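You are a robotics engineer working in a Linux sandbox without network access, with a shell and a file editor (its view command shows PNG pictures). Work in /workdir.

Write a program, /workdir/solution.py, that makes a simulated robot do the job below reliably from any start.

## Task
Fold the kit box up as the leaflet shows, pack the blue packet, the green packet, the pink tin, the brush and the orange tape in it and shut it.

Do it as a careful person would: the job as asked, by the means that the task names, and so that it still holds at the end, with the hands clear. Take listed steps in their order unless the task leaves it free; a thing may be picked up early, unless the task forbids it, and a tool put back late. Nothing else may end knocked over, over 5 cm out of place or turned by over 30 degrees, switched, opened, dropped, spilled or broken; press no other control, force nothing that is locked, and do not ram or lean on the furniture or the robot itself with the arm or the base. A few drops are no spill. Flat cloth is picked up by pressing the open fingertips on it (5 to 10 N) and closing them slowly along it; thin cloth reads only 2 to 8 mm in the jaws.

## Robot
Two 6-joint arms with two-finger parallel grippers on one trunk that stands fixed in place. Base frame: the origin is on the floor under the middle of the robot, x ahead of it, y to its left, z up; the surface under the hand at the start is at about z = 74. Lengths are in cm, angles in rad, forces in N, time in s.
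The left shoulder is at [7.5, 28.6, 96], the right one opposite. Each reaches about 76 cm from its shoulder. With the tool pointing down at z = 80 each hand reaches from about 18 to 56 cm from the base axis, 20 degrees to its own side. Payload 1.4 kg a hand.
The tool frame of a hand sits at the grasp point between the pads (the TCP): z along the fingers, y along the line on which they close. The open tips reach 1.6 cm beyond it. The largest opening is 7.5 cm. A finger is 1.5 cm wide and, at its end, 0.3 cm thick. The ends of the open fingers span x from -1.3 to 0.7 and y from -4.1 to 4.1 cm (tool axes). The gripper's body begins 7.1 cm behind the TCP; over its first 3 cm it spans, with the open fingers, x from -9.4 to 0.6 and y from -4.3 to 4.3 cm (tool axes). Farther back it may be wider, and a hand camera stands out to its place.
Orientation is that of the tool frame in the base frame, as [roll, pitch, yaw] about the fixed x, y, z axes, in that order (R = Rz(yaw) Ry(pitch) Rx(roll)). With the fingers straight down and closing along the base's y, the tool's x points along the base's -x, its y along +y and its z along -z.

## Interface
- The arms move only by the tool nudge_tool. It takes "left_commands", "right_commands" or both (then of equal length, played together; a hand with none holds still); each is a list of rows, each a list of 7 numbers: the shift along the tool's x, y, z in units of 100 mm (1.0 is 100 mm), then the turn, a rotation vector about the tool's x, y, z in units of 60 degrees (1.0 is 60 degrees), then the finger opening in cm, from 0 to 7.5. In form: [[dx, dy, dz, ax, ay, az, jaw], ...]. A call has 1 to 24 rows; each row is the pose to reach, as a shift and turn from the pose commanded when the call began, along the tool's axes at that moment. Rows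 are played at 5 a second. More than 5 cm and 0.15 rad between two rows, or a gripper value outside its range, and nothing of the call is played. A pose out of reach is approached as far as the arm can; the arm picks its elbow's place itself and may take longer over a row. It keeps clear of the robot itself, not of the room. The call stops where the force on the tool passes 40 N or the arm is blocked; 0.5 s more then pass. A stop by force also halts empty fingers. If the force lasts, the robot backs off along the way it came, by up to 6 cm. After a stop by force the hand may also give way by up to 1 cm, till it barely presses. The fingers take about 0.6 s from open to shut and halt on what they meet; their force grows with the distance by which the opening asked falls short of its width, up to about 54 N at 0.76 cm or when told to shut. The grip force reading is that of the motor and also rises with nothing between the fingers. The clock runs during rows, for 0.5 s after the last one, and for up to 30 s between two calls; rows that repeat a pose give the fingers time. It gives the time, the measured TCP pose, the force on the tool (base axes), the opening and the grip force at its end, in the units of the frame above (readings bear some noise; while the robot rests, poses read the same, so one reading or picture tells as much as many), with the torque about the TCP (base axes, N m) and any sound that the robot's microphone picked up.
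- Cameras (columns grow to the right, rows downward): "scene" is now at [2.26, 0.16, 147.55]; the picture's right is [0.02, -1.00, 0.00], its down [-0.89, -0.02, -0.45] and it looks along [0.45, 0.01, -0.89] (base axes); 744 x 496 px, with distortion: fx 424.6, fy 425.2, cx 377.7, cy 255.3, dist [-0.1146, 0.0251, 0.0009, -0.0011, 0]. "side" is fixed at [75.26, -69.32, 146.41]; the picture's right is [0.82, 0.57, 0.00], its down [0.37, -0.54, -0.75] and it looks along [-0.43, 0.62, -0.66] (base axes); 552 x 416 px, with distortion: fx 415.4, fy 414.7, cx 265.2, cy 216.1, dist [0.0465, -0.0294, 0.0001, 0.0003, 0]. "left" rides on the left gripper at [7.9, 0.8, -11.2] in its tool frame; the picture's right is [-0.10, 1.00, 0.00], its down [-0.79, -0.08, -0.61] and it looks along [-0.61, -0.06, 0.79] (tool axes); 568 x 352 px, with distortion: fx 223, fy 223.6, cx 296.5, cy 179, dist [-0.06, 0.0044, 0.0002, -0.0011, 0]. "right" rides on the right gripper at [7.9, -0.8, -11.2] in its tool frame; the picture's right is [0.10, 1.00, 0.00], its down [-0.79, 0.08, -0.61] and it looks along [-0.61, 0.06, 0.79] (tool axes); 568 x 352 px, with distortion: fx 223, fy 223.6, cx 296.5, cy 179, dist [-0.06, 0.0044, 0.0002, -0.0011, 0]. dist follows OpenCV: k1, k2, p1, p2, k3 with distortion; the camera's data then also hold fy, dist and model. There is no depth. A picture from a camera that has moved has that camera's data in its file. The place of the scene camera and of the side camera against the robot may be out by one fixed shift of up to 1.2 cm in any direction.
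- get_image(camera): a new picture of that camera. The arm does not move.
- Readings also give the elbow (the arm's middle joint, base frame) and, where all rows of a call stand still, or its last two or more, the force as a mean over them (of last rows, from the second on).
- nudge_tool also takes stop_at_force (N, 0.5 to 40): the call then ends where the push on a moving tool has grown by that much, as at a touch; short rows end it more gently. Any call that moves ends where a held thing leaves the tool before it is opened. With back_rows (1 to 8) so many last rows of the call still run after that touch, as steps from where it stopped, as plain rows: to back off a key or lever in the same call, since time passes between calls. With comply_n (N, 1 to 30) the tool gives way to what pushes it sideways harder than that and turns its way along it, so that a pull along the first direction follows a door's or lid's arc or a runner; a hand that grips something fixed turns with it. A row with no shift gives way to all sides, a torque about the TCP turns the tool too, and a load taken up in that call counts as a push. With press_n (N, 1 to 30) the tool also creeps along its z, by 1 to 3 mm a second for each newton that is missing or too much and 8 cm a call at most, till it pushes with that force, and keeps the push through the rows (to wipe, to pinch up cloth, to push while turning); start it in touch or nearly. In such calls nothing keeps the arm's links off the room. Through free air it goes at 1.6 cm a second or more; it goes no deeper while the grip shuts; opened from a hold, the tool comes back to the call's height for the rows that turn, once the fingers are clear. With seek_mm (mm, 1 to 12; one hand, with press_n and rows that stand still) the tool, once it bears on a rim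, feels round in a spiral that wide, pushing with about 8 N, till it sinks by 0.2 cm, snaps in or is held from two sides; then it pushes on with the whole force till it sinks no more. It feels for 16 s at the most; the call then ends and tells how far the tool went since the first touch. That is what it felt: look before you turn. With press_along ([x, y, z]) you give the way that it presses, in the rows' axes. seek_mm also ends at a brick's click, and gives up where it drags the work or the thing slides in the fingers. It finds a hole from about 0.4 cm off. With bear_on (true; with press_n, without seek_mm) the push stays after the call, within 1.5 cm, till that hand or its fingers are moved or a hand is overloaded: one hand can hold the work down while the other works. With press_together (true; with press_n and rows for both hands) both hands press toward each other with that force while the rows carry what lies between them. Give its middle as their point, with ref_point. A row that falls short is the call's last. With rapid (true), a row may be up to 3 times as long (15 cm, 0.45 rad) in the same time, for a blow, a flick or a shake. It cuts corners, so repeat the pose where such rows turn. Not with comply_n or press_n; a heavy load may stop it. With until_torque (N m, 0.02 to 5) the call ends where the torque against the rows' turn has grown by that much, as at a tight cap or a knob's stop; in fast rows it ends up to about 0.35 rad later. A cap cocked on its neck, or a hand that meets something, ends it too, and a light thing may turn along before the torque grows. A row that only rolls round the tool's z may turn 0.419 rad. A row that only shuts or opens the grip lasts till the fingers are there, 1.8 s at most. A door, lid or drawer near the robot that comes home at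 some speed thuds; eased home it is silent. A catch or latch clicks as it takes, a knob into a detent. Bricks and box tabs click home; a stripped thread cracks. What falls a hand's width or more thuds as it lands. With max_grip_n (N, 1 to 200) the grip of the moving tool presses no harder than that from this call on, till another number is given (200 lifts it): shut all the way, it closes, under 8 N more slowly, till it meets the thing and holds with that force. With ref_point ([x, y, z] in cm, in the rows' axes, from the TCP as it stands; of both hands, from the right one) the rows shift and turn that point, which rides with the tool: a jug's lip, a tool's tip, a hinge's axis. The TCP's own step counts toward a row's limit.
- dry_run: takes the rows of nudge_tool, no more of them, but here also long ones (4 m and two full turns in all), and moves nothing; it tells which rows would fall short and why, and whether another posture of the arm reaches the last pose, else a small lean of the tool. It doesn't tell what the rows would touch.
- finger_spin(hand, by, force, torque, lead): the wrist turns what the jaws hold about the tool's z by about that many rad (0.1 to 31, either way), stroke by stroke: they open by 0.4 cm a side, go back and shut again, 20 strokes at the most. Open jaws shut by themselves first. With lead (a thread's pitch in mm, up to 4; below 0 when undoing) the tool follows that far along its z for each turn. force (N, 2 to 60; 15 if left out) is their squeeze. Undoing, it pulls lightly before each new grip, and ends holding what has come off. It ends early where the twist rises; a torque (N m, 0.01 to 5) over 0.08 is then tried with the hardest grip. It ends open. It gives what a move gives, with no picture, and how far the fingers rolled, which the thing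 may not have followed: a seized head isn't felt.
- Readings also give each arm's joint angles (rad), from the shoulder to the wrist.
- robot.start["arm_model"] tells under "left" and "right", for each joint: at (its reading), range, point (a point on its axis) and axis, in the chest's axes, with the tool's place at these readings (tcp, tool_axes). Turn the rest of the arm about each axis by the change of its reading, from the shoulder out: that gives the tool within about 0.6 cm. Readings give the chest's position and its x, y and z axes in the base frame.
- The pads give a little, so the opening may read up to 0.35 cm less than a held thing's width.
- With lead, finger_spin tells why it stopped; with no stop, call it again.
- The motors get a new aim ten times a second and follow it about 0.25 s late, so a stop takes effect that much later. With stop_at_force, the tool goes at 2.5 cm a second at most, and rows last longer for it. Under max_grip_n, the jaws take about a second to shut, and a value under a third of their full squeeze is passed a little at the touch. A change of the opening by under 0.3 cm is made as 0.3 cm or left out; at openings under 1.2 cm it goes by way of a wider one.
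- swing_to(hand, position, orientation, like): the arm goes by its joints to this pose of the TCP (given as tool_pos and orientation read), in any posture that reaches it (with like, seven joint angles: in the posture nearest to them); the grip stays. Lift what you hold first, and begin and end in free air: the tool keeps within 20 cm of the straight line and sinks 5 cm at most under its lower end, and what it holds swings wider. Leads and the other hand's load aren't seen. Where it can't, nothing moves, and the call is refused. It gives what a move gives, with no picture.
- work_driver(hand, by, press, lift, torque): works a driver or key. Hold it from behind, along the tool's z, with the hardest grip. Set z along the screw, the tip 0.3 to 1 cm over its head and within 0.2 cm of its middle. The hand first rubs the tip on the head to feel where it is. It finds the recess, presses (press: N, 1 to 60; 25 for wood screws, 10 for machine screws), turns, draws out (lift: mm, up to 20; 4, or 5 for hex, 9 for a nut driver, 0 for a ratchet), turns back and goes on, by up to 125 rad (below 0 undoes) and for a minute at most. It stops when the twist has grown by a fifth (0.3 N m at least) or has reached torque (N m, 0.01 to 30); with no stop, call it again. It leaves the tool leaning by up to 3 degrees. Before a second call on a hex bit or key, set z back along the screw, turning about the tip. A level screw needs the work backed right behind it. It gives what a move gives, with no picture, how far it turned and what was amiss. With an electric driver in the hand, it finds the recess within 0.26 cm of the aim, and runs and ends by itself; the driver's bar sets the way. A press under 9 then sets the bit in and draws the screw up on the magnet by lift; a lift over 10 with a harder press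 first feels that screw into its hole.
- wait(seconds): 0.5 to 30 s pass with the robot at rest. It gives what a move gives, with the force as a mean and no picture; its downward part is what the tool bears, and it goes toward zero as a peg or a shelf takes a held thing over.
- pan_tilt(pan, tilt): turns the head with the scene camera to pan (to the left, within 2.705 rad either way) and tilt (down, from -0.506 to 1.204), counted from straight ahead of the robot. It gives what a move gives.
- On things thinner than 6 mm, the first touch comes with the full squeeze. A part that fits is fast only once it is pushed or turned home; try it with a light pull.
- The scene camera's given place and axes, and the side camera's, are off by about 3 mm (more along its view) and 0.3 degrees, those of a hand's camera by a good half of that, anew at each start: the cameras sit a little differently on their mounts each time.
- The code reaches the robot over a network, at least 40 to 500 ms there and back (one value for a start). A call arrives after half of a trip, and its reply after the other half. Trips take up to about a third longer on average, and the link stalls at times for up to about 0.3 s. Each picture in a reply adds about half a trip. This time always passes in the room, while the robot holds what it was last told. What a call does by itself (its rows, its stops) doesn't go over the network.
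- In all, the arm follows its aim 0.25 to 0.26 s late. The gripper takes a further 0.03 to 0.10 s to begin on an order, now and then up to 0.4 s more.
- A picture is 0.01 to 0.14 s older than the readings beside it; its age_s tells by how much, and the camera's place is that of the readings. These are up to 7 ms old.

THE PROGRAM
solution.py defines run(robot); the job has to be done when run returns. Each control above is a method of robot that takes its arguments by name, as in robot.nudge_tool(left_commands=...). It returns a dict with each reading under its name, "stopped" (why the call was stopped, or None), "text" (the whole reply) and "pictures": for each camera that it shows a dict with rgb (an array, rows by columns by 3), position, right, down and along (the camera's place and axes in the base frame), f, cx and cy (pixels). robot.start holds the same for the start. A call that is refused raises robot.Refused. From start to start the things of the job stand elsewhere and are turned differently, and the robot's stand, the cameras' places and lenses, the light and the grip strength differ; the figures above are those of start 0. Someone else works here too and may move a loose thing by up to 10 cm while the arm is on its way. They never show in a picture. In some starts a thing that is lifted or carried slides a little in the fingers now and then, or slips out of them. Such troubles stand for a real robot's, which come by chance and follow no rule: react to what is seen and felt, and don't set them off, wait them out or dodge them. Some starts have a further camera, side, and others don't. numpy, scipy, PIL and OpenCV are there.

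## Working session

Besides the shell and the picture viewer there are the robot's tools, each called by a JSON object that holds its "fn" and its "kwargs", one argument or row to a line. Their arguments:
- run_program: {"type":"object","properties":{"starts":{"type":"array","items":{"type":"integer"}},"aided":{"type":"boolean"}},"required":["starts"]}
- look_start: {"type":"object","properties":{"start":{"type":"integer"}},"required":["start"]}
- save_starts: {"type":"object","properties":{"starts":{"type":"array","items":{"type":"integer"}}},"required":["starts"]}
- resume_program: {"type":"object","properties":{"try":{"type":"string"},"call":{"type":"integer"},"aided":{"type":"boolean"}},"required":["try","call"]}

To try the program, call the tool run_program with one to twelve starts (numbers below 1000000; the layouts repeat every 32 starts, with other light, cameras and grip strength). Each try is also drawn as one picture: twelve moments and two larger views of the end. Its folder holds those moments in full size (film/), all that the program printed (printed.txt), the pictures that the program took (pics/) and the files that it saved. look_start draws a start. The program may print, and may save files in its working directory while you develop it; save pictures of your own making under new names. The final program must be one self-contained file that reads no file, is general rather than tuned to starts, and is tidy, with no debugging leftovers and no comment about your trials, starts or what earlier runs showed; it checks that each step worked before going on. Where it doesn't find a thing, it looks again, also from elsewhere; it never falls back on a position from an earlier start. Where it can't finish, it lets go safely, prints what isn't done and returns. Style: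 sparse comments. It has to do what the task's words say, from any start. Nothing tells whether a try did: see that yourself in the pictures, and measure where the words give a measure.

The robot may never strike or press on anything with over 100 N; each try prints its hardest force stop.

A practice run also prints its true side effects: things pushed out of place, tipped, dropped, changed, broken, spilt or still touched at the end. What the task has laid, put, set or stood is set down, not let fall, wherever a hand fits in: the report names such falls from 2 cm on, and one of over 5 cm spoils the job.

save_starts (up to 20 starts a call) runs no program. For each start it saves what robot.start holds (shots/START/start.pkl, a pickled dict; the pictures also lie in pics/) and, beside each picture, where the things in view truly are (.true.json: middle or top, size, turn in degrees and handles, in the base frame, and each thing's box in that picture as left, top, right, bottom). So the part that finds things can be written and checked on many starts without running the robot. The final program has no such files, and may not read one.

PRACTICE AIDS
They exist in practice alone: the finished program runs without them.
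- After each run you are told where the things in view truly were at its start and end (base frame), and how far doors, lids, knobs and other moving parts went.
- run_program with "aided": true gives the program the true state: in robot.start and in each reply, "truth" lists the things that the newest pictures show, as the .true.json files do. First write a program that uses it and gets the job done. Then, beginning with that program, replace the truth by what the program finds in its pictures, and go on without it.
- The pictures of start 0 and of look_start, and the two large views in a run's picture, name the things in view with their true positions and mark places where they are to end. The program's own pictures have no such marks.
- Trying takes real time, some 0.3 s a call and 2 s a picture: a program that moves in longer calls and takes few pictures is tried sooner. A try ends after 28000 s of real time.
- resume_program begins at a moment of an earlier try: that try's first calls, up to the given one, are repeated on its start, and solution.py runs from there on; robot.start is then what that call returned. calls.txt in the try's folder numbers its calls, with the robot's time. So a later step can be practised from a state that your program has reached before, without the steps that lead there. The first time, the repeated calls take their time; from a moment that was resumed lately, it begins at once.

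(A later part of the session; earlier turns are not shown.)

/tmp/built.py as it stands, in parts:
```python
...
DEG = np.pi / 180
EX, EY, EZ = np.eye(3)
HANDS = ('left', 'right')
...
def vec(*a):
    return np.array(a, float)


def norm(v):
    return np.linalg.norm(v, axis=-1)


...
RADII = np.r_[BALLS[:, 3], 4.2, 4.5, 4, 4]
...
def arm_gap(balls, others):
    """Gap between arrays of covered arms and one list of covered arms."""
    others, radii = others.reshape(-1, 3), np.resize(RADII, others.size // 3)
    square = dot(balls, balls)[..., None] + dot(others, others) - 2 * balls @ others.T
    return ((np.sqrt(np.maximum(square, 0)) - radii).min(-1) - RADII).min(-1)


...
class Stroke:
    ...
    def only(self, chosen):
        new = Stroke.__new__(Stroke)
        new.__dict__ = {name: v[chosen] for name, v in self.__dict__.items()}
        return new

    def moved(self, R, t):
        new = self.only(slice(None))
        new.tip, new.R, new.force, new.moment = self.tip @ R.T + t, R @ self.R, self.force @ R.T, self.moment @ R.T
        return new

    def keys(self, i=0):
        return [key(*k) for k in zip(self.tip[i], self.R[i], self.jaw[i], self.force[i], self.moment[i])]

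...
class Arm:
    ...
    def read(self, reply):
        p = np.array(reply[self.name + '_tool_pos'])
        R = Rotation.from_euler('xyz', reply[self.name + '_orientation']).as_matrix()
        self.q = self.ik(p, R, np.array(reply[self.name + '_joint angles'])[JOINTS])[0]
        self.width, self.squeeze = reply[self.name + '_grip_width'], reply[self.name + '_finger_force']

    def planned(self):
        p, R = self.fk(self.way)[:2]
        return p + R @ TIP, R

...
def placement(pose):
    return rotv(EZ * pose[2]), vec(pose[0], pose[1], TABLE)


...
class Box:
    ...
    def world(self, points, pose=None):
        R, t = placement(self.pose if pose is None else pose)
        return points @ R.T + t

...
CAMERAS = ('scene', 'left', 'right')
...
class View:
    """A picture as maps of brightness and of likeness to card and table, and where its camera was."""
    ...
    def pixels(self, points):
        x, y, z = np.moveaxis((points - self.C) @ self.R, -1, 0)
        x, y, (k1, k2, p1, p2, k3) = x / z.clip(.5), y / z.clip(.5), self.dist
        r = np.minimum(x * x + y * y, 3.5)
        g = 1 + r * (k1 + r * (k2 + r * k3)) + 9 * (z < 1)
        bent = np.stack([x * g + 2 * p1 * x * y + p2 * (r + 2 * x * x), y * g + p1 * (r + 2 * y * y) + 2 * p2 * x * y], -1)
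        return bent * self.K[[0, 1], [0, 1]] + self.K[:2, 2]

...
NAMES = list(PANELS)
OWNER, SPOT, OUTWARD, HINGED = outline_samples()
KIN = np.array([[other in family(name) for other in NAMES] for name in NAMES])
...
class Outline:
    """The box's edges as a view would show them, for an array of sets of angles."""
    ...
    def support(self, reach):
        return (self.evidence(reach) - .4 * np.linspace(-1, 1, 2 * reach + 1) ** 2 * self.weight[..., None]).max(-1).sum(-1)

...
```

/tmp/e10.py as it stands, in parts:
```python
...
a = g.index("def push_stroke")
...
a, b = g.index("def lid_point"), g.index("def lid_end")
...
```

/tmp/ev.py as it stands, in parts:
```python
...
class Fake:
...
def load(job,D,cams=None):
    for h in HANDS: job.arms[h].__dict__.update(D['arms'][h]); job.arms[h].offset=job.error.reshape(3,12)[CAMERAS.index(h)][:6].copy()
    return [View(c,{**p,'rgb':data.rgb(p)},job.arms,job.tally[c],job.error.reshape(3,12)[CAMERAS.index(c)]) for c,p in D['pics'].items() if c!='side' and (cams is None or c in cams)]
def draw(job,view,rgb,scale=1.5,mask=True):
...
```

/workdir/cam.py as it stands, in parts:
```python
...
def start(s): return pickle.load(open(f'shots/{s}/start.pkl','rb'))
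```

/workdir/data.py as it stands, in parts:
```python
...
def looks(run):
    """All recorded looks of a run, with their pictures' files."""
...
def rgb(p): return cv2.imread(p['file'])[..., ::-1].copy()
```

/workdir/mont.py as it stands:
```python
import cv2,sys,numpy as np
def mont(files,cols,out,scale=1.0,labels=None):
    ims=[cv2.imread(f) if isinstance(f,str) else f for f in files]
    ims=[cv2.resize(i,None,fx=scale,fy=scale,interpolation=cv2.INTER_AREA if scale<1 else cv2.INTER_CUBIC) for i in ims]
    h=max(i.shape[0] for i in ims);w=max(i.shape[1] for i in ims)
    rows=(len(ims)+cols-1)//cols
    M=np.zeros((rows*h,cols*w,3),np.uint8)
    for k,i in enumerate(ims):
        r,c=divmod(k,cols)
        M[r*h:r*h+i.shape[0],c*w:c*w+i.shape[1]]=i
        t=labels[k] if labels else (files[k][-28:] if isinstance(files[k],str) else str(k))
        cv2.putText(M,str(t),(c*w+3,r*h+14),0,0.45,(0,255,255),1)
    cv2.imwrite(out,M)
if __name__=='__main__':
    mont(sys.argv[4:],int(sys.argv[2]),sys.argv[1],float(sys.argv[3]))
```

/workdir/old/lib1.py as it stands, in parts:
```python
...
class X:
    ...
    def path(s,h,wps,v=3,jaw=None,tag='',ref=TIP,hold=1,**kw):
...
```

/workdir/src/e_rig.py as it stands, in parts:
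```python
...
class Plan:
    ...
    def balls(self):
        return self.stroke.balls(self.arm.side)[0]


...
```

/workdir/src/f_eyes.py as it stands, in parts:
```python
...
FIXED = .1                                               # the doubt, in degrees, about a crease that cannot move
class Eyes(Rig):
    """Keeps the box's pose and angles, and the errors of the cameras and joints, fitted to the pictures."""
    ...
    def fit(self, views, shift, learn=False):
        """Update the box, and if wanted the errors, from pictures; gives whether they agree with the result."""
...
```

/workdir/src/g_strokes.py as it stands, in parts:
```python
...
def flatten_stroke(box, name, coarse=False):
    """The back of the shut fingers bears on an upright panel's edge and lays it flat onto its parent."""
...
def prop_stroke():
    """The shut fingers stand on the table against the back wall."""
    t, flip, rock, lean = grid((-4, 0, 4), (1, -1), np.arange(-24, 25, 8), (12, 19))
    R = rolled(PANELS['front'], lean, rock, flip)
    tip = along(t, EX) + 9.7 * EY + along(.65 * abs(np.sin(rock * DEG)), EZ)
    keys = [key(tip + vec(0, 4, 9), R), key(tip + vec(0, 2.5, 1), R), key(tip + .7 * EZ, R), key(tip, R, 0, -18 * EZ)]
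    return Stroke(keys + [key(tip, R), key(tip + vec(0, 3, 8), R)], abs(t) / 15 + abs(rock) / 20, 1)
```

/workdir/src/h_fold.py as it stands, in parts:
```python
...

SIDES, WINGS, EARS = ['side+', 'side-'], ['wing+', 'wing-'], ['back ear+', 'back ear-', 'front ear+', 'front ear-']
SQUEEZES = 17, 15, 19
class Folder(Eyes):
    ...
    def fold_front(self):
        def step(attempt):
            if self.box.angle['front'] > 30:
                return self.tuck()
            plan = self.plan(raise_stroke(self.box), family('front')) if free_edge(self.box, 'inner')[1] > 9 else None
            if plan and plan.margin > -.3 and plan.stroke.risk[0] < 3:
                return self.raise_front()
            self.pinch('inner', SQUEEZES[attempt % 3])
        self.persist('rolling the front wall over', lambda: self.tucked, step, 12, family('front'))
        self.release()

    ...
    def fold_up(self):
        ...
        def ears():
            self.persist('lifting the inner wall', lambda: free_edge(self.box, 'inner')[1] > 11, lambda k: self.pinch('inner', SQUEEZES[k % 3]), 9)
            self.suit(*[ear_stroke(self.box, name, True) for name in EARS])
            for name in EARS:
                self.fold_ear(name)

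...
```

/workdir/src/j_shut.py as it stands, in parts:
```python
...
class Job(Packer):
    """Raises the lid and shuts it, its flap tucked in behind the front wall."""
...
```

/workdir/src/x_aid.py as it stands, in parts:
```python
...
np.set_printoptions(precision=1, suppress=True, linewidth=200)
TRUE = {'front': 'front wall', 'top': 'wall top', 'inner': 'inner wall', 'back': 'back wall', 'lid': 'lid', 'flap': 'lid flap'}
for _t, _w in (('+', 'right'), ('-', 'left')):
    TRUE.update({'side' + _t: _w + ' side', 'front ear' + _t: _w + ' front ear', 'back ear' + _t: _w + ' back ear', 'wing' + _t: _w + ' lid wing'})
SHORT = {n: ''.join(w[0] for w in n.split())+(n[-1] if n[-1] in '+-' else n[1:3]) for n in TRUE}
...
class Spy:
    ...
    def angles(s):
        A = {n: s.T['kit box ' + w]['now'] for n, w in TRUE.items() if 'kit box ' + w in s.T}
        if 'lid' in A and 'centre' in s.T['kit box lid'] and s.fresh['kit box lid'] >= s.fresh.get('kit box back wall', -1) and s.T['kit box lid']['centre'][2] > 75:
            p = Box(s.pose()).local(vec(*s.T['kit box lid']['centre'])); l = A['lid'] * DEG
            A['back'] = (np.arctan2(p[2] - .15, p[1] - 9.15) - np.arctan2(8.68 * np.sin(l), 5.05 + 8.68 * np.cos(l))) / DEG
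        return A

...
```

```bash
cd /workdir; grep -v '^ *[0-9]* stops so far' runs/063_start27/printed.txt | cut -c1-260 | head -90
```

```text
42 53s cal None [ 29.2 100.  -58.   59. ] [66.6 -5.3  0.3] {'blue ': 0.5, 'green': 0.5, 'pink ': 0.5, 'orang': 0.5, 'brush': 0.4} | [44. -6.  4.]   
checkpoint cal call 43
51 71s slide l m6.3 [44.2 -5.9  0.1] [42.2 -8.9  0.1] | [43. -8.  5.] [-0.1 -0.4 -0.3]  
64 101s pinch r m1.9 side- 6.62 4.1 | [43. -8.  4.]   
76 122s pinch r m1.9 side- 6.34 3.96 | [43. -8.  4.]   
88 142s pinch r m1.4 side- 6.44 4.86 | [43. -8.  4.]   inn -4/-0 s- 16/14
100 163s pinch r m1.7 side- 6.19 4.57 | [43. -7.  5.]   s- 22/25
107 173s slide r m5.6 [43.4 -7.4  0.1] [41.4 -7.4  0.1] | [42. -7.  5.] [-0.2 -0.3 -0.4]  
120 201s roll l m0.4 side- [145.] 0.32 | [42. -8.  5.] [-0.2 -0.3 -0.8]  s- 75/75
129 222s slide r m6.3 [41.8 -7.9  0.1] [37.8 -4.9  0.2] | [38. -5. 12.]   
142 253s pinch r m0.7 side+ 6.26 1.08 | [38. -5. 11.]   s+ 13/10
154 274s pinch r m1.6 side+ 6.05 3.82 | [36. -5.  7.]   s+ 47/11
folding the side+: the left arm stopped: stopped in row 4 (left hand): the force on the tool passed its limit at 40 N (the readings are from after the stop); the commanded pose is now the measured one
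169 300s review None | [36. -5.  7.]   s+ 15/11
180 320s pinch r m1.9 side+ 0.0 0.0 | [37. -5.  9.]   fro -5/0 inn 17/0 s+ 12/8
192 341s pinch r m1.9 side+ 6.19 4.07 | [36. -5.  7.]   inn 0/0 s+ 42/12
folding the side+: the right arm stopped: stopped in row 4 (right hand): the force on the tool passed its limit at 40 N (the readings are from after the stop); the commanded pose is now the measured one
208 372s review None | [35. -5.  6.]   fro 0/0 s+ 16/12
220 397s pinch r m1.9 side+ 6.16 4.64 | [34. -5.  5.]   s+ 15/17
232 419s pinch r m1.9 side+ 6.01 4.43 | [33. -5.  4.]   s+ 20/28 be+ 5/1
244 445s roll r m1.0 side+ [138.] 0.22 | [32. -4.  1.]   s+ 68/70
256 469s roll l m1.2 side+ [151.] 0.32 | [33. -5.  2.] [-0.1 -0.3 -1. ]  s+ 75/78 fe+ -0/-4 be+ -3/-4
checkpoint sides call 257
270 498s flatten l m2.7 side+ | [33. -5.  2.]   s+ 85/86 fe+ -37/-35 be+ -35/-35
280 518s slide r m1.0 [33.  -4.8  0. ] [39.  -4.8  0.2] | [39. -4.  9.]   
    291 left hand out of reach, approached as far as the arm can: row 11 (row 11: the arm would meet the other arm; short by 0.6 cm and 0.0 rad) / stops so far: 2, the hardest at 40 N
creasing the side-: the left arm stopped: out of reach
    292 left hand out of reach, approached as far as the arm can: row 1 (row 1: the arm would meet the other arm; short by 0.6 cm and 0.017 rad) / stops so far: 2, the hardest at 40 N
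    294 left hand out of reach, approached as far as the arm can: row 1 (row 1: the arm would meet the other arm; short by 2.0 cm and 0.017 rad) / stops so far: 2, the hardest at 40 N
303 561s review None | [39. -5.  9.] [-0.1 -0.3 -0.7]  s- 83/82 fe- -6/-6 be- -5~-6
    309 left hand out of reach, approached as far as the arm can: row 1 (row 1: the arm would meet the other arm; short by 1.2 cm and 0.035 rad) / stops so far: 2, the hardest at 40 N
creasing the side-: the left arm stopped: out of reach
    310 left hand out of reach, approached as far as the arm can: row 1 (row 1: the arm would meet the other arm; short by 0.6 cm and 0.017 rad) / stops so far: 2, the hardest at 40 N
    312 left hand out of reach, approached as far as the arm can: row 1 (row 1: the arm would meet the other arm; short by 2.9 cm and 0.017 rad) / stops so far: 2, the hardest at 40 N
321 597s review None | [40. -5. 10.]   
    332 left hand out of reach, approached as far as the arm can: row 10 (row 10: the arm would meet the other arm; short by 0.9 cm and 0.0 rad) / stops so far: 2, the hardest at 40 N
creasing the side-: the left arm stopped: out of reach
    333 left hand out of reach, approached as far as the arm can: row 1 (row 1: the arm would meet the other arm; short by 0.6 cm and 0.017 rad) / stops so far: 2, the hardest at 40 N
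    335 left hand out of reach, approached as far as the arm can: row 1 (row 1: the arm would meet the other arm; short by 2.0 cm and 0.017 rad) / stops so far: 2, the hardest at 40 N
344 642s review None | [41. -7. 10.]   fla 14/0 s- 72/88 fe- 9/-37 be- -2~-37
    353 left hand out of reach, approached as far as the arm can: row 2 (row 2: the arm would meet the other arm; short by 2.0 cm and 0.052 rad) / stops so far: 2, the hardest at 40 N
creasing the side-: the left arm stopped: out of reach
    354 left hand out of reach, approached as far as the arm can: row 1 (row 1: the arm would meet the other arm; short by 0.5 cm and 0.017 rad) / stops so far: 2, the hardest at 40 N
    360 right hand out of reach, approached as far as the arm can: row 5 (row 5: the arm would meet the other arm; short by 1.4 cm and 0.017 rad) / stops so far: 2, the hardest at 40 N
    363 right hand out of reach, approached as far as the arm can: row 6 (row 6: the arm would meet the other arm; short by 1.6 cm and 0.0 rad) / stops so far: 2, the hardest at 40 N
    364 right hand out of reach, approached as far as the arm can: row 4 (row 4: joint 4 at its end (1 is at the shoulder); short by 0.7 cm and 0.0 rad) / stops so far: 3, the hardest at 40 N / stopped in row 5 (right hand): the force on the tool passed its li
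368 686s review None | [43. -9. 11.]   fla 30/0 s- 89/88 fe- -38/-37
Traceback (most recent call last):
  File "solution.py", line 2166, in run
    f(); job.checkpoint(n)
    ~^^
  File "solution.py", line 1794, in flat
    self.crease(name)
    ~~~~~~~~~~~^^^^^^
  File "solution.py", line 1782, in crease
    self.persist('creasing the ' + name, lambda: name in self.pressed and self.box.angle[name] > 82, step, 4, family(name))
    ~~~~~~~~~~~~^^^^^^^^^^^^^^^^^^^^^^^^^^^^^^^^^^^^^^^^^^^^^^^^^^^^^^^^^^^^^^^^^^^^^^^^^^^^^^^^^^^^^^^^^^^^^^^^^^^^^^^^^^^
  File "solution.py", line 1639, in persist
    raise Trouble(what + ' is not done')
<run_path>.Trouble: creasing the side- is not done
```

View /workdir/runs/063_start27/film.png

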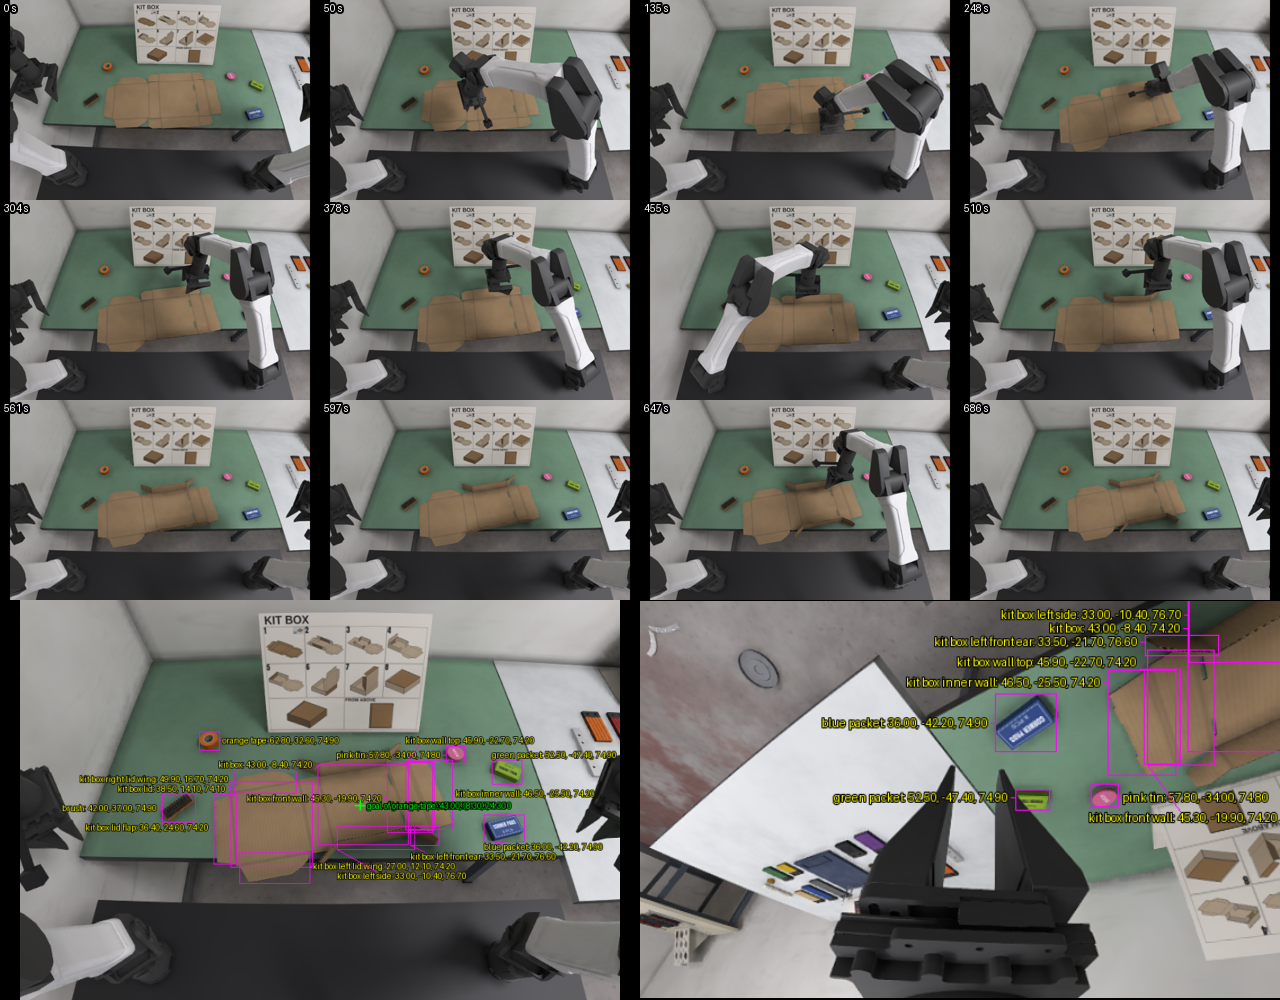

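```bash
cd /workdir; cat /tmp/ev.py; cat data.py; ls runs/063_start27/ | head -100 | tr '\n' ' '
```

```text
import sys,time,pickle; sys.path.insert(0,'/workdir')
src=''.join(open('/workdir/src/'+f+'.py').read() for f in 'a_base b_reach c_arm d_box d_view d_room e_rig f_eyes'.split())
open('/tmp/built.py','w').write(src); sys.path.insert(0,'/tmp')
from built import *
import data, cam
from mont import mont
np.set_printoptions(precision=2,suppress=True,linewidth=220)
class Fake:
    def __init__(s,start): s.start=start
def load(job,D,cams=None):
    for h in HANDS: job.arms[h].__dict__.update(D['arms'][h]); job.arms[h].offset=job.error.reshape(3,12)[CAMERAS.index(h)][:6].copy()
    return [View(c,{**p,'rgb':data.rgb(p)},job.arms,job.tally[c],job.error.reshape(3,12)[CAMERAS.index(c)]) for c,p in D['pics'].items() if c!='side' and (cams is None or c in cams)]
def draw(job,view,rgb,scale=1.5,mask=True):
    im=rgb[...,::-1].copy()
    if mask: im[view.maps[...,3]<.5]=im[view.maps[...,3]<.5]*.6+np.array([60,0,0])
    im=cv2.resize(im,None,fx=scale,fy=scale,interpolation=cv2.INTER_CUBIC)
    o=Outline(view,job.box.pose,job.box.angles()); off,cl=o.offsets(2)
    for p,w,c,f in zip(view.pixels(o.point[0]),o.weight[0],cl,o.free[0]):
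        if w>0 and abs(p).max()<2000: cv2.circle(im,(int((p[0]+.5)*scale),int((p[1]+.5)*scale)),1,((0,255,0) if f else (255,255,0)) if c>.3 else (0,0,255) if c<-.3 else (160,160,160),-1)
    return im
import pickle, glob, json, os, numpy as np, cv2
def looks(run):
    """All recorded looks of a run, with their pictures' files."""
    run = glob.glob(f'/workdir/runs/{run}*')[0]
    I = [(f, json.load(open(f))) for f in sorted(glob.glob(run + '/pics/*.json'), key=lambda f: int(os.path.basename(f).split('_')[0])) if 'true' not in f and '/000_' not in f]
    out, k = [], 0
    for f in sorted(glob.glob(run + '/look*.pkl') + glob.glob(run + '/cal*.pkl'), key=lambda f: f[-8:]):
        D = pickle.load(open(f, 'rb')); D['file'] = f
        for c, p in sorted(D['pics'].items(), key=lambda a: a[1]['n']):
            j = k
            while j < len(I) and not (I[j][0].endswith(c + '.json') and np.allclose(I[j][1]['position'], p['position'], atol=.011)): j += 1
            if j < len(I): p['file'] = I[j][0][:-4] + 'png'; k = j + 1
            else: del D['pics'][c]
        out.append(D)
    return out
def rgb(p): return cv2.imread(p['file'])[..., ::-1].copy()
calls.txt film film.png look0005.pkl look0008.pkl look0011.pkl look0014.pkl look0017.pkl look0020.pkl look0023.pkl look0027.pkl look0030.pkl look0033.pkl look0036.pkl look0039.pkl look0042.pkl look0047.pkl look0051.pkl look0055.pkl look0064.pkl look0067.pkl look0076.pkl look0079.pkl look0088.pkl look0091.pkl look0100.pkl look0103.pkl look0107.pkl look0112.pkl look0120.pkl look0124.pkl look0129.pkl look0133.pkl look0142.pkl look0145.pkl look0154.pkl look0158.pkl look0161.pkl look0169.pkl look0172.pkl look0180.pkl look0183.pkl look0192.pkl look0196.pkl look0200.pkl look0208.pkl look0211.pkl look0220.pkl look0223.pkl look0232.pkl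 look0236.pkl look0244.pkl look0248.pkl look0256.pkl look0261.pkl look0265.pkl look0270.pkl look0275.pkl look0280.pkl look0283.pkl look0288.pkl look0303.pkl look0306.pkl look0321.pkl look0324.pkl look0329.pkl look0344.pkl look0347.pkl look0350.pkl look0368.pkl pics printed.txt solution.py 
```

```bash
cd /workdir; cat >> /tmp/ev.py <<'E'
TRUE = {'front': 'front wall', 'top': 'wall top', 'inner': 'inner wall', 'back': 'back wall', 'lid': 'lid', 'flap': 'lid flap'}
for _t, _w in (('+', 'right'), ('-', 'left')):
    TRUE.update({'side' + _t: _w + ' side', 'front ear' + _t: _w + ' front ear', 'back ear' + _t: _w + ' back ear', 'wing' + _t: _w + ' lid wing'})
_L={}
def look(run,n):
    if run not in _L: _L[run]={int(D['file'][-8:-4]):D for D in data.looks(run)}
    return _L[run][n] if n else _L[run]
def setup(D,s=27):
    job=Eyes(Fake(cam.start(s))); job.box=Box(D['prior'][0]); job.box.angle=dict(D['prior'][1]); job.doubt={n:np.hypot(d,1.5*(d>FIXED)) for n,d in D['doubt'].items()}
    job.error,job.spread=D['error'],D['spread']; job.room.__dict__.update(D['room'])
    for h in HANDS: job.arms[h].__dict__.update(D['arms'][h])
    views=[View(c,{**p,'rgb':data.rgb(p)},job.arms,job.tally[c],job.error.reshape(3,12)[CAMERAS.index(c)]) for c,p in D['pics'].items() if c!='side']
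    return job,views
def true(D):
    T=D['T']; b=T['kit box']; return vec(*b['centre'][:2],b['yaw']*DEG),{n:T['kit box '+w]['now'] for n,w in TRUE.items() if 'kit box '+w in T}
def show(job,views,D,scale=1.5):
    ims=[]
    for v in views:
        im=draw(job,v,data.rgb(D['pics'][v.camera]),scale*(1.6 if v.camera=='scene' else 1))
        if v.camera=='scene':
            c=v.pixels(job.box.world(6*EY))*scale*1.6; w,h=int(568*scale),int(352*scale); x=int(np.clip(c[0]-w/2,0,im.shape[1]-w)); y=int(np.clip(c[1]-h/2,0,im.shape[0]-h)); im=im[y:y+h,x:x+w]
        ims.append(im)
    if len(ims)==1: ims.append(0*ims[0])
    return np.hstack(ims)
E
cat > /tmp/a.py <<'E'
exec(open('/tmp/ev.py').read())
rows=[]
for n in (154,192):
    D=look('063',n); job,views=setup(D); print(n,{k:round(v,1) for k,v in D['prior'][1].items() if abs(v)>2},{k:round(v,1) for k,v in job.doubt.items() if v>3})
    job.fit(views,1.5); print(job.share,{k:round(v,1) for k,v in job.box.angle.items() if abs(v)>2}); rows.append(show(job,views,D,1.4))
    ang=np.repeat(job.box.angles(),20,0); ang[:,NAMES.index('side+')]=np.arange(20)*3
    ch=np.flatnonzero(KIN[NAMES.index('side+')][OWNER])[::2]
    for v in views: print(v.camera,Outline(v,job.box.pose,ang,ch).support(2 if v.arm else 1).round())
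cv2.imwrite('v/a.png',np.vstack(rows))
E
python3 /tmp/a.py
```

```text
154 {'flap': np.float64(2.5), 'side+': np.float64(23.4), 'side-': np.float64(74.5)} {'base': np.float64(8.1), 'top': np.float64(3.0), 'inner': np.float64(3.0), 'side+': np.float64(9.1), 'back ear+': np.float64(3.2), 'wing-': np.float64(4.3)}
0.8465116279069768 {'flap': np.float64(2.5), 'side+': np.float64(46.9), 'side-': np.float64(75.7)}Traceback (most recent call last):
  File "/tmp/a.py", line 5, in <module>
    job.fit(views,1.5); print(job.share,{k:round(v,1) for k,v in job.box.angle.items() if abs(v)>2}); rows.append(show(job,views,D,1.4))
                                                                                                                  ~~~~^^^^^^^^^^^^^^^^^
  File "<string>", line 44, in show
    return _nx.concatenate(arrs, 1, dtype=dtype, casting=casting)
           ~~~~~~~~~~~~~~~^^^^^^^^^^^^^^^^^^^^^^^^^^^^^^^^^^^^^^^
ValueError: all the input array dimensions except for the concatenation axis must match exactly, but along dimension 0, the array at index 0 has size 492 and the array at index 1 has size 493
```

View /workdir/v/a.png

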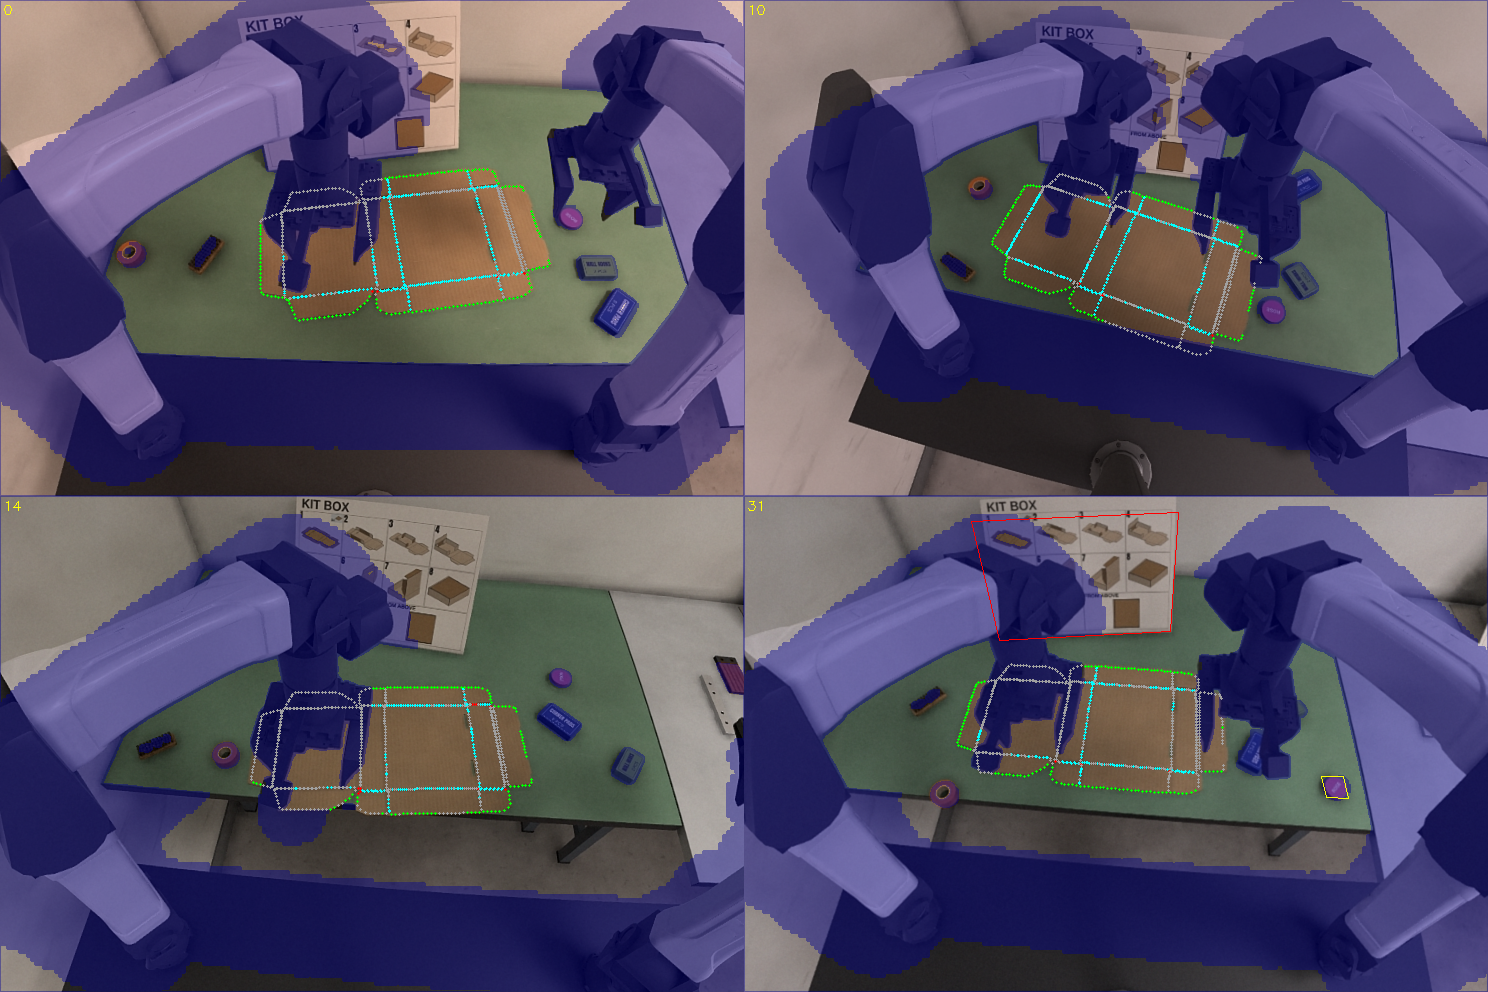

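```bash
cd /workdir; sed -i 's/w,h=int(568\*scale),int(352\*scale)/w,h=round(568*scale),round(352*scale)/' /tmp/ev.py; sed -i 's/round(v,1)/round(float(v),1)/g' /tmp/a.py; python3 /tmp/a.py
```

```text
154 {'flap': 2.5, 'side+': 23.4, 'side-': 74.5} {'base': 8.1, 'top': 3.0, 'inner': 3.0, 'side+': 9.1, 'back ear+': 3.2, 'wing-': 4.3}
0.8465116279069768 {'flap': 2.5, 'side+': 46.9, 'side-': 75.7}
scene [14. 19. 23. 26. 29. 29. 29. 22. 21. 21. 20. 20. 20. 20. 20. 19. 20. 20. 18. 16.]
right [ 11.  11.  11.  11.  10.   9.   7.   2.  -2.  -6.  -9.  -9.  -9. -10. -10. -11. -12. -12. -12. -13.]
192 {'flap': 3.2, 'side+': 21.6, 'side-': 75.0} {'base': 9.7, 'top': 6.7, 'inner': 6.6, 'flap': 3.0, 'side+': 9.1, 'back ear+': 3.6, 'wing-': 6.3}
0.8584905660377359 {'flap': 2.9, 'side+': 42.4, 'side-': 75.8}
scene [10. 16. 20. 23. 25. 27. 28. 21. 20. 20. 20. 20. 19. 19. 20. 19. 18. 17. 16. 13.]
right [ 10.  12.  11.  11.  10.   9.   8.   5.   1.  -3.  -7. -10. -10. -10. -10. -11. -12. -13. -12. -13.]
```

View /workdir/v/a.png

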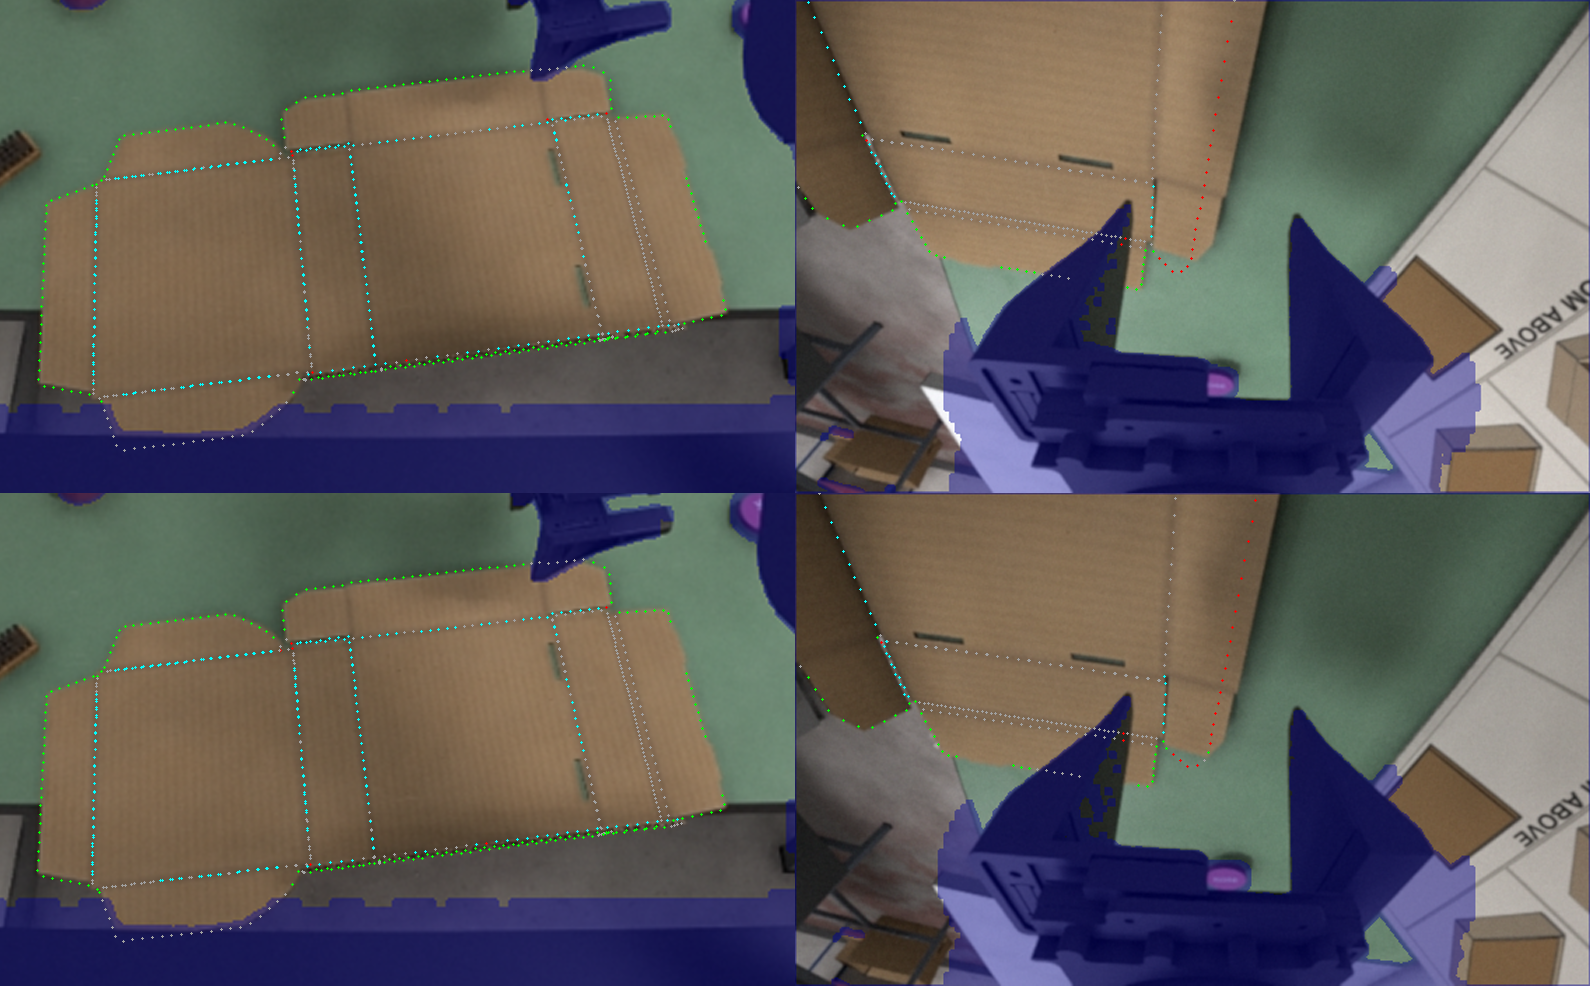

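```bash
cd /workdir; cat > /tmp/full.py <<'E'
import sys,time,pickle; sys.path.insert(0,'/workdir'); sys.path.insert(0,'/tmp')
_t=open('/tmp/ev.py').read().replace("'a_base b_reach c_arm d_box d_view d_room e_rig f_eyes'","'a_base b_reach c_arm d_box d_view d_room e_rig f_eyes g_strokes h_fold i_pack j_shut'").replace('job=Eyes(','job=Job(')
exec(_t)
def state(run,n,s=27):
    D=look(run,n); job=Job(Fake(cam.start(s))); job.box=Box(D['fit'][0]); job.box.angle=dict(D['fit'][1]); job.room.__dict__.update(D['room']); job.room.items=dict(D['items']); job.error,job.spread=D['error'],D['spread']
    for h in HANDS: job.arms[h].__dict__.update(D['arms'][h])
    job.log=lambda *a: None
    return job,D
E
cat > /tmp/a.py <<'E'
exec(open('/tmp/full.py').read())
for n in (288,329,350):
    job,D=state('063',n); L,Rr=job.arms['left'],job.arms['right']
    s=flatten_stroke(job.box,'side-').moved(*placement(job.box.pose)); tip,R=L.planned()
    i=(norm(s.tip[:,0]-tip)+10*norm(norm(s.R[:,0]-R))).argmin(); b=s.only([i]).balls(1)[0]; o=Rr.balls()
    print(n,tip,R[:,0],R[:,2],'holder',Rr.planned()[0],Rr.planned()[1][:,0],Rr.planned()[1][:,2]); print(arm_gap(b,o).round(1))
    k=13+8; d=norm(b[k][:,None]-o[1][None])-RADII[:,None]-RADII; j=np.unravel_index(np.argsort(d.ravel())[:4],d.shape); print(j,d[j])
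E
python3 /tmp/a.py; ls runs/063_start27/film | head -20; python3 - <<'E'
import pickle
s=pickle.load(open('/workdir/shots/27/start.pkl','rb')); print(s['arm_model']['left'].keys())
E
```

```text
288 [25.33 -2.86 83.05] [-0.16  0.99 -0.  ] [ 0. -0. -1.] holder [ 45.82 -15.25  74.3 ] [-0.16  0.99 -0.  ] [-0.26 -0.04 -0.97]
[7.9 8.3 7.5 6.2 5.3 5.  5.  5.2 5.6 5.  5.3 6.6 6.6 7.9 8.3 7.5 6.  5.  4.8 5.6 5.4 5.3 5.2 5.2 6.6 6.6]
(array([5, 4, 5, 8]), array([1, 1, 9, 1])) [5.3  6.31 6.34 6.92]
329 [26.53 -0.51 83.24] [-0.18  0.98 -0.  ] [ 0. -0. -1.] holder [46.07 -9.13 74.3 ] [-0.14  0.96  0.26] [-0.3   0.2  -0.93]
[7.7 7.3 6.6 5.9 5.1 4.7 4.6 4.7 5.  4.6 5.1 6.3 7.  7.7 7.3 6.6 5.8 4.8 4.5 4.9 4.8 4.7 4.7 5.  6.3 7. ]
(array([5, 4, 5, 8]), array([1, 1, 9, 1])) [4.7  5.51 5.68 6.24]
350 [23.2  42.05 97.  ] [-0.8  -0.56 -0.2 ] [ 0.16  0.11 -0.98] holder [ 46.85 -10.64  81.3 ] [-0.14  0.96  0.26] [-0.3   0.21 -0.93]
[11.  11.2 10.1  9.6  7.8  6.4  5.8  5.4  5.2  5.7  7.8 10.2 10.8 11.  11.2 10.1  9.2  7.1  5.4  4.9  5.4  5.9  5.3  7.5 10.2 10.8]
(array([14,  1, 14, 14]), array([ 1, 11,  9, 12])) [5.9  6.93 7.   7.11]
00_0s.png
01_50s.png
02_135s.png
03_248s.png
04_304s.png
05_378s.png
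06_455s.png
07_510s.png
08_561s.png
09_597s.png
10_647s.png
11_686s.png
dict_keys(['at', 'range', 'point', 'axis', 'slides', 'tcp', 'tool_axes'])
```

```bash
cd /workdir; cat > /tmp/a.py <<'E'
exec(open('/tmp/full.py').read())
ims=[]
for n in (288,329):
    job,D=state('063',n); im=data.rgb(D['pics']['scene'])[...,::-1].copy(); v=View('scene',{**D['pics']['scene'],'rgb':im[...,::-1]},job.arms,job.tally['scene'],job.error[:12])
    for a in job.arms.values():
        for p,r in zip(a.balls()[0],RADII):
            c=v.pixels(p); z=(p-v.C)@v.R[:,2]; cv2.circle(im,(int(c[0]),int(c[1])),int(r*424/z),(0,255,255) if a.side>0 else (255,0,255),1)
        print(a.name,a.q)
    ims.append(im)
cv2.imwrite('v/a.png',np.hstack(ims))
E
python3 /tmp/a.py; ls old; grep -l "other arm" runs/*/printed.txt
```

```text
left [ 1.1   0.67  1.47  1.    1.61 -0.41]
right [0.26 1.07 1.13 1.2  1.6  1.6 ]
left [ 1.05  0.61  1.55  0.98  1.61 -0.43]
right [0.31 1.16 1.02 1.21 1.34 1.57]
an1.py
an2.py
an3.py
an4.py
an5.py
an6.py
an7.py
an8.py
e1.py
e10.py
e11.py
e12.py
e13.py
e14.py
e15.py
e16.py
e17.py
e18.py
e19.py
e2.py
e20.py
e3.py
e4.py
e5.py
e6.py
e7.py
e8.py
e9.py
h_fold_truth.py
lib0.py
lib1.py
lid_part.py
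mock0.py
src0
runs/011_start11/printed.txt
runs/011_start27/printed.txt
runs/024_start11/printed.txt
runs/025_start11/printed.txt
runs/026_start11/printed.txt
runs/029_start11/printed.txt
runs/030_start11/printed.txt
runs/063_start27/printed.txt
```

View /workdir/v/a.png

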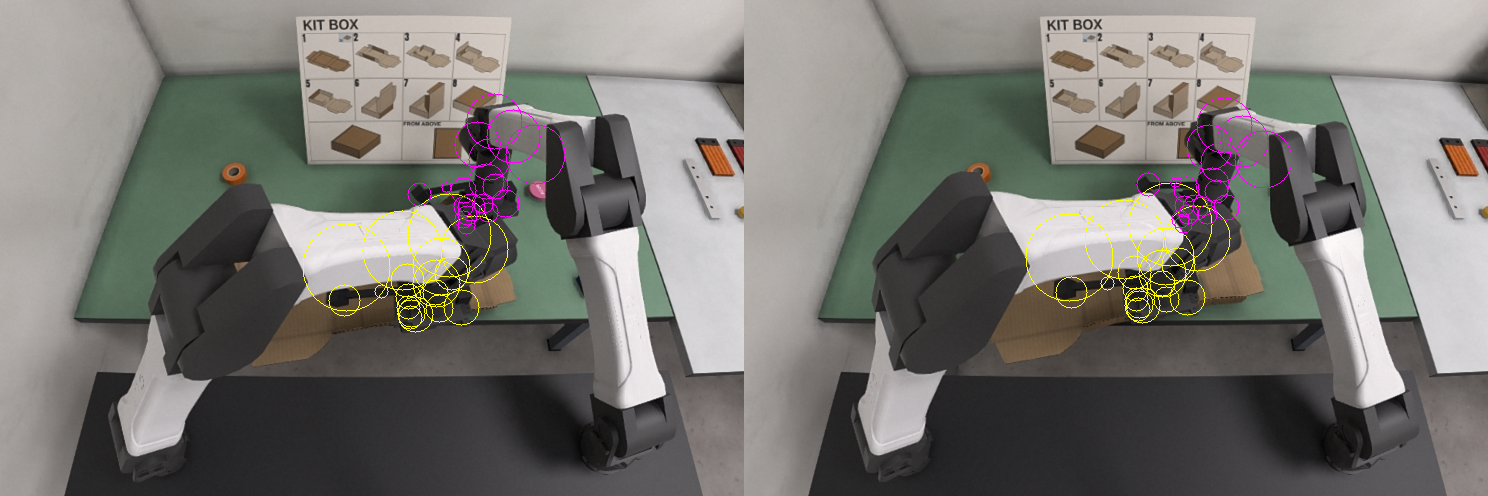

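```bash
cd /workdir; grep -l dry_run old/*.py; grep -h "other arm" runs/011_start11/printed.txt | head -3 | cut -c1-600; grep -n dry_run old/*.py | head -5 | cut -c1-300
```

```text
old/e1.py
old/e17.py
old/mock0.py
  ! ['right hand out of reach, approached as far as the arm can: row 1 (row 1: the arm would meet the other arm; short by 0.7 cm and 0.035 rad)', 'stops so far: 1']
  ! ['right hand out of reach, approached as far as the arm can: row 1 (row 1: the arm would meet the other arm; short by 0.7 cm and 0.017 rad)', 'stops so far: 1']
old/e1.py:16:    print(robot.dry_run(right_commands=[[0,0,0,0,0,0,7.5],[0,0,9,0,0,0,7.5]]))
old/e17.py:33:        try: t=robot.dry_run(left_commands=cm['left'],right_commands=cm['right'])['text']
old/e17.py:41:        t=robot.dry_run(right_commands=rows(a,[(vec(36,-24,88),s[0])]+[(c+d*k,s[0]) for k in ss]),left_commands=rows(L,[(vec(30,45,98),L.aim[1])]*23))['text']
old/mock0.py:32:    def dry_run(s,**k): return dict(text='ok')
```

```bash
cd /workdir; sed -n 1,50p old/e17.py | cut -c1-260; for r in runs/*; do if grep -q "dry_run" $r/calls.txt; then echo $r; fi; done
```

```text
import re
def spheres(a,q):
    p,R,P,A=a.fk(q)
    T=np.array([[0,0,0,2],[-2,0,-4,4],[-2,0,-9,5],[-7,0,-9,5],[-4.4,0,-14,4],[8,0,-11,2.5],[-4.4,0,-19,5]])
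    return np.r_[np.c_[p+T[:,:3]@R.T,T[:,3]],[[*P[3],5],[*(P[2]+P[3])/2,4]]]
def run(robot):
    x=X(robot); x.box(); rng=np.random.default_rng(1); out=[]
    W={h:[(vec(34,26*a.side,98),frame(-EZ,-EX),None,7.5)] for h,a in x.arm.items()}; x.both(W,tag=None)
    def sample(a,p):
        for _ in range(200):
            t=rng.uniform(0,55*DEG); ph=rng.uniform(0,2*np.pi); rad=unit([p[0]-6,p[1]-30*a.side,0])
            R=rotv(vec(np.cos(ph),np.sin(ph),0)*t)@rotv(EZ*rng.uniform(-2,2))@frame(-EZ,-rad)
            q,e=a.ik(p,R,a.q,25)
            if e<.05 and (q-a.lo).min()>.08 and (a.hi-q).min()>.08: return R,q
    def rows(a,poses):
        pc,Rc=a.aim; return [[*(Rc.T@(p-pc)/10),*(logr(Rc.T@R)/(np.pi/3)),a.jaw] for p,R in poses]
    L,Rt=x.arm['left'],x.arm['right']; n=0
    while n<700:
        if n==450 and L.jaw>1: x.both({h:[(None,None,None,0)] for h in HANDS},tag=None,hold=4)
        c=vec(rng.uniform(30,50),rng.uniform(-12,12),78); sl,sr=sample(L,c),sample(Rt,c)
        if not sl or not sr: continue
        ph=rng.uniform(-1.8,1.8); d=unit([np.sin(ph),np.cos(ph),rng.normal(0,.15)])
        ql,qr=sl[1],sr[1]; Q={}
        for s in np.arange(34,-.1,-1):
            ql,e1=L.ik(c+d*s/2,sl[0],ql,12); qr,e2=Rt.ik(c-d*s/2,sr[0],qr,12); S1,S2=spheres(L,ql),spheres(Rt,qr)
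            if (np.linalg.norm(S1[:,None,:3]-S2[:,:3],axis=2)-S1[:,None,3]-S2[:,3]).min()<0: break
        ss=s+8-np.arange(22)*.6
        ok=True
        for a,sg,(R,q) in ((L,1,sl),(Rt,-1,sr)):
            if a.ik(c+sg*d*ss[0]/2,R,q)[1]>.05: ok=False
        if not ok: continue
        cm={h:rows(a,[(vec(36,24*a.side,88),R)]+[(c+sg*d*s/2,R) for s in ss]) for h,a,sg,R in (('left',L,1,sl[0]),('right',Rt,-1,sr[0]))}
        try: t=robot.dry_run(left_commands=cm['left'],right_commands=cm['right'])['text']
        except robot.Refused as e: print('ref',e); continue
        n+=1; out.append(dict(c=c,d=d,ss=ss,l=sl,r=sr,t=t,jaw=L.jaw))
    out2=[]
    while len(out2)<200:
        a=Rt; c=vec(rng.uniform(30,36),rng.uniform(-25,20),rng.uniform(75,84)); s=sample(a,c)
        if not s: continue
        d=unit([-1,rng.normal(0,.2),rng.normal(0,.1)]); ss=np.arange(22)*.8
        t=robot.dry_run(right_commands=rows(a,[(vec(36,-24,88),s[0])]+[(c+d*k,s[0]) for k in ss]),left_commands=rows(L,[(vec(30,45,98),L.aim[1])]*23))['text']
        out2.append(dict(c=c,d=d,ss=ss,r=s,t=t))
    pickle.dump((out,out2),open('probe.pkl','wb')); print('done')
runs/003_start4
runs/014_start12
runs/015_start12
runs/016_start12
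runs/017_start12
runs/018_start12
runs/019_start11
runs/020_start11
runs/021_start11
runs/022_start11
runs/023_start12
runs/024_start11
runs/025_start11
runs/026_start11
runs/028_start11
runs/029_start11
runs/030_start11
runs/031_start4
runs/032_start4
runs/033_start11
runs/033_start12
runs/043_start27grep: runs/027_start11/calls.txt: No such file or directory
```

```bash
cd /workdir; find . -name probe.pkl; grep -l probe.pkl old/*.py *.py; cat > /tmp/a.py <<'E'
exec(open('/tmp/full.py').read())
import glob,re
f=[f for f in glob.glob('/workdir/runs/*/probe.pkl')][-1]; out,out2=pickle.load(open(f,'rb')); print(f,len(out)); print(out[0]['t'][:700])
E
python3 /tmp/a.py
```

```text
./runs/028_start11/probe.pkl
old/an5.py
old/an8.py
old/e17.py
/workdir/runs/028_start11/probe.pkl 700
every row is in reach
```

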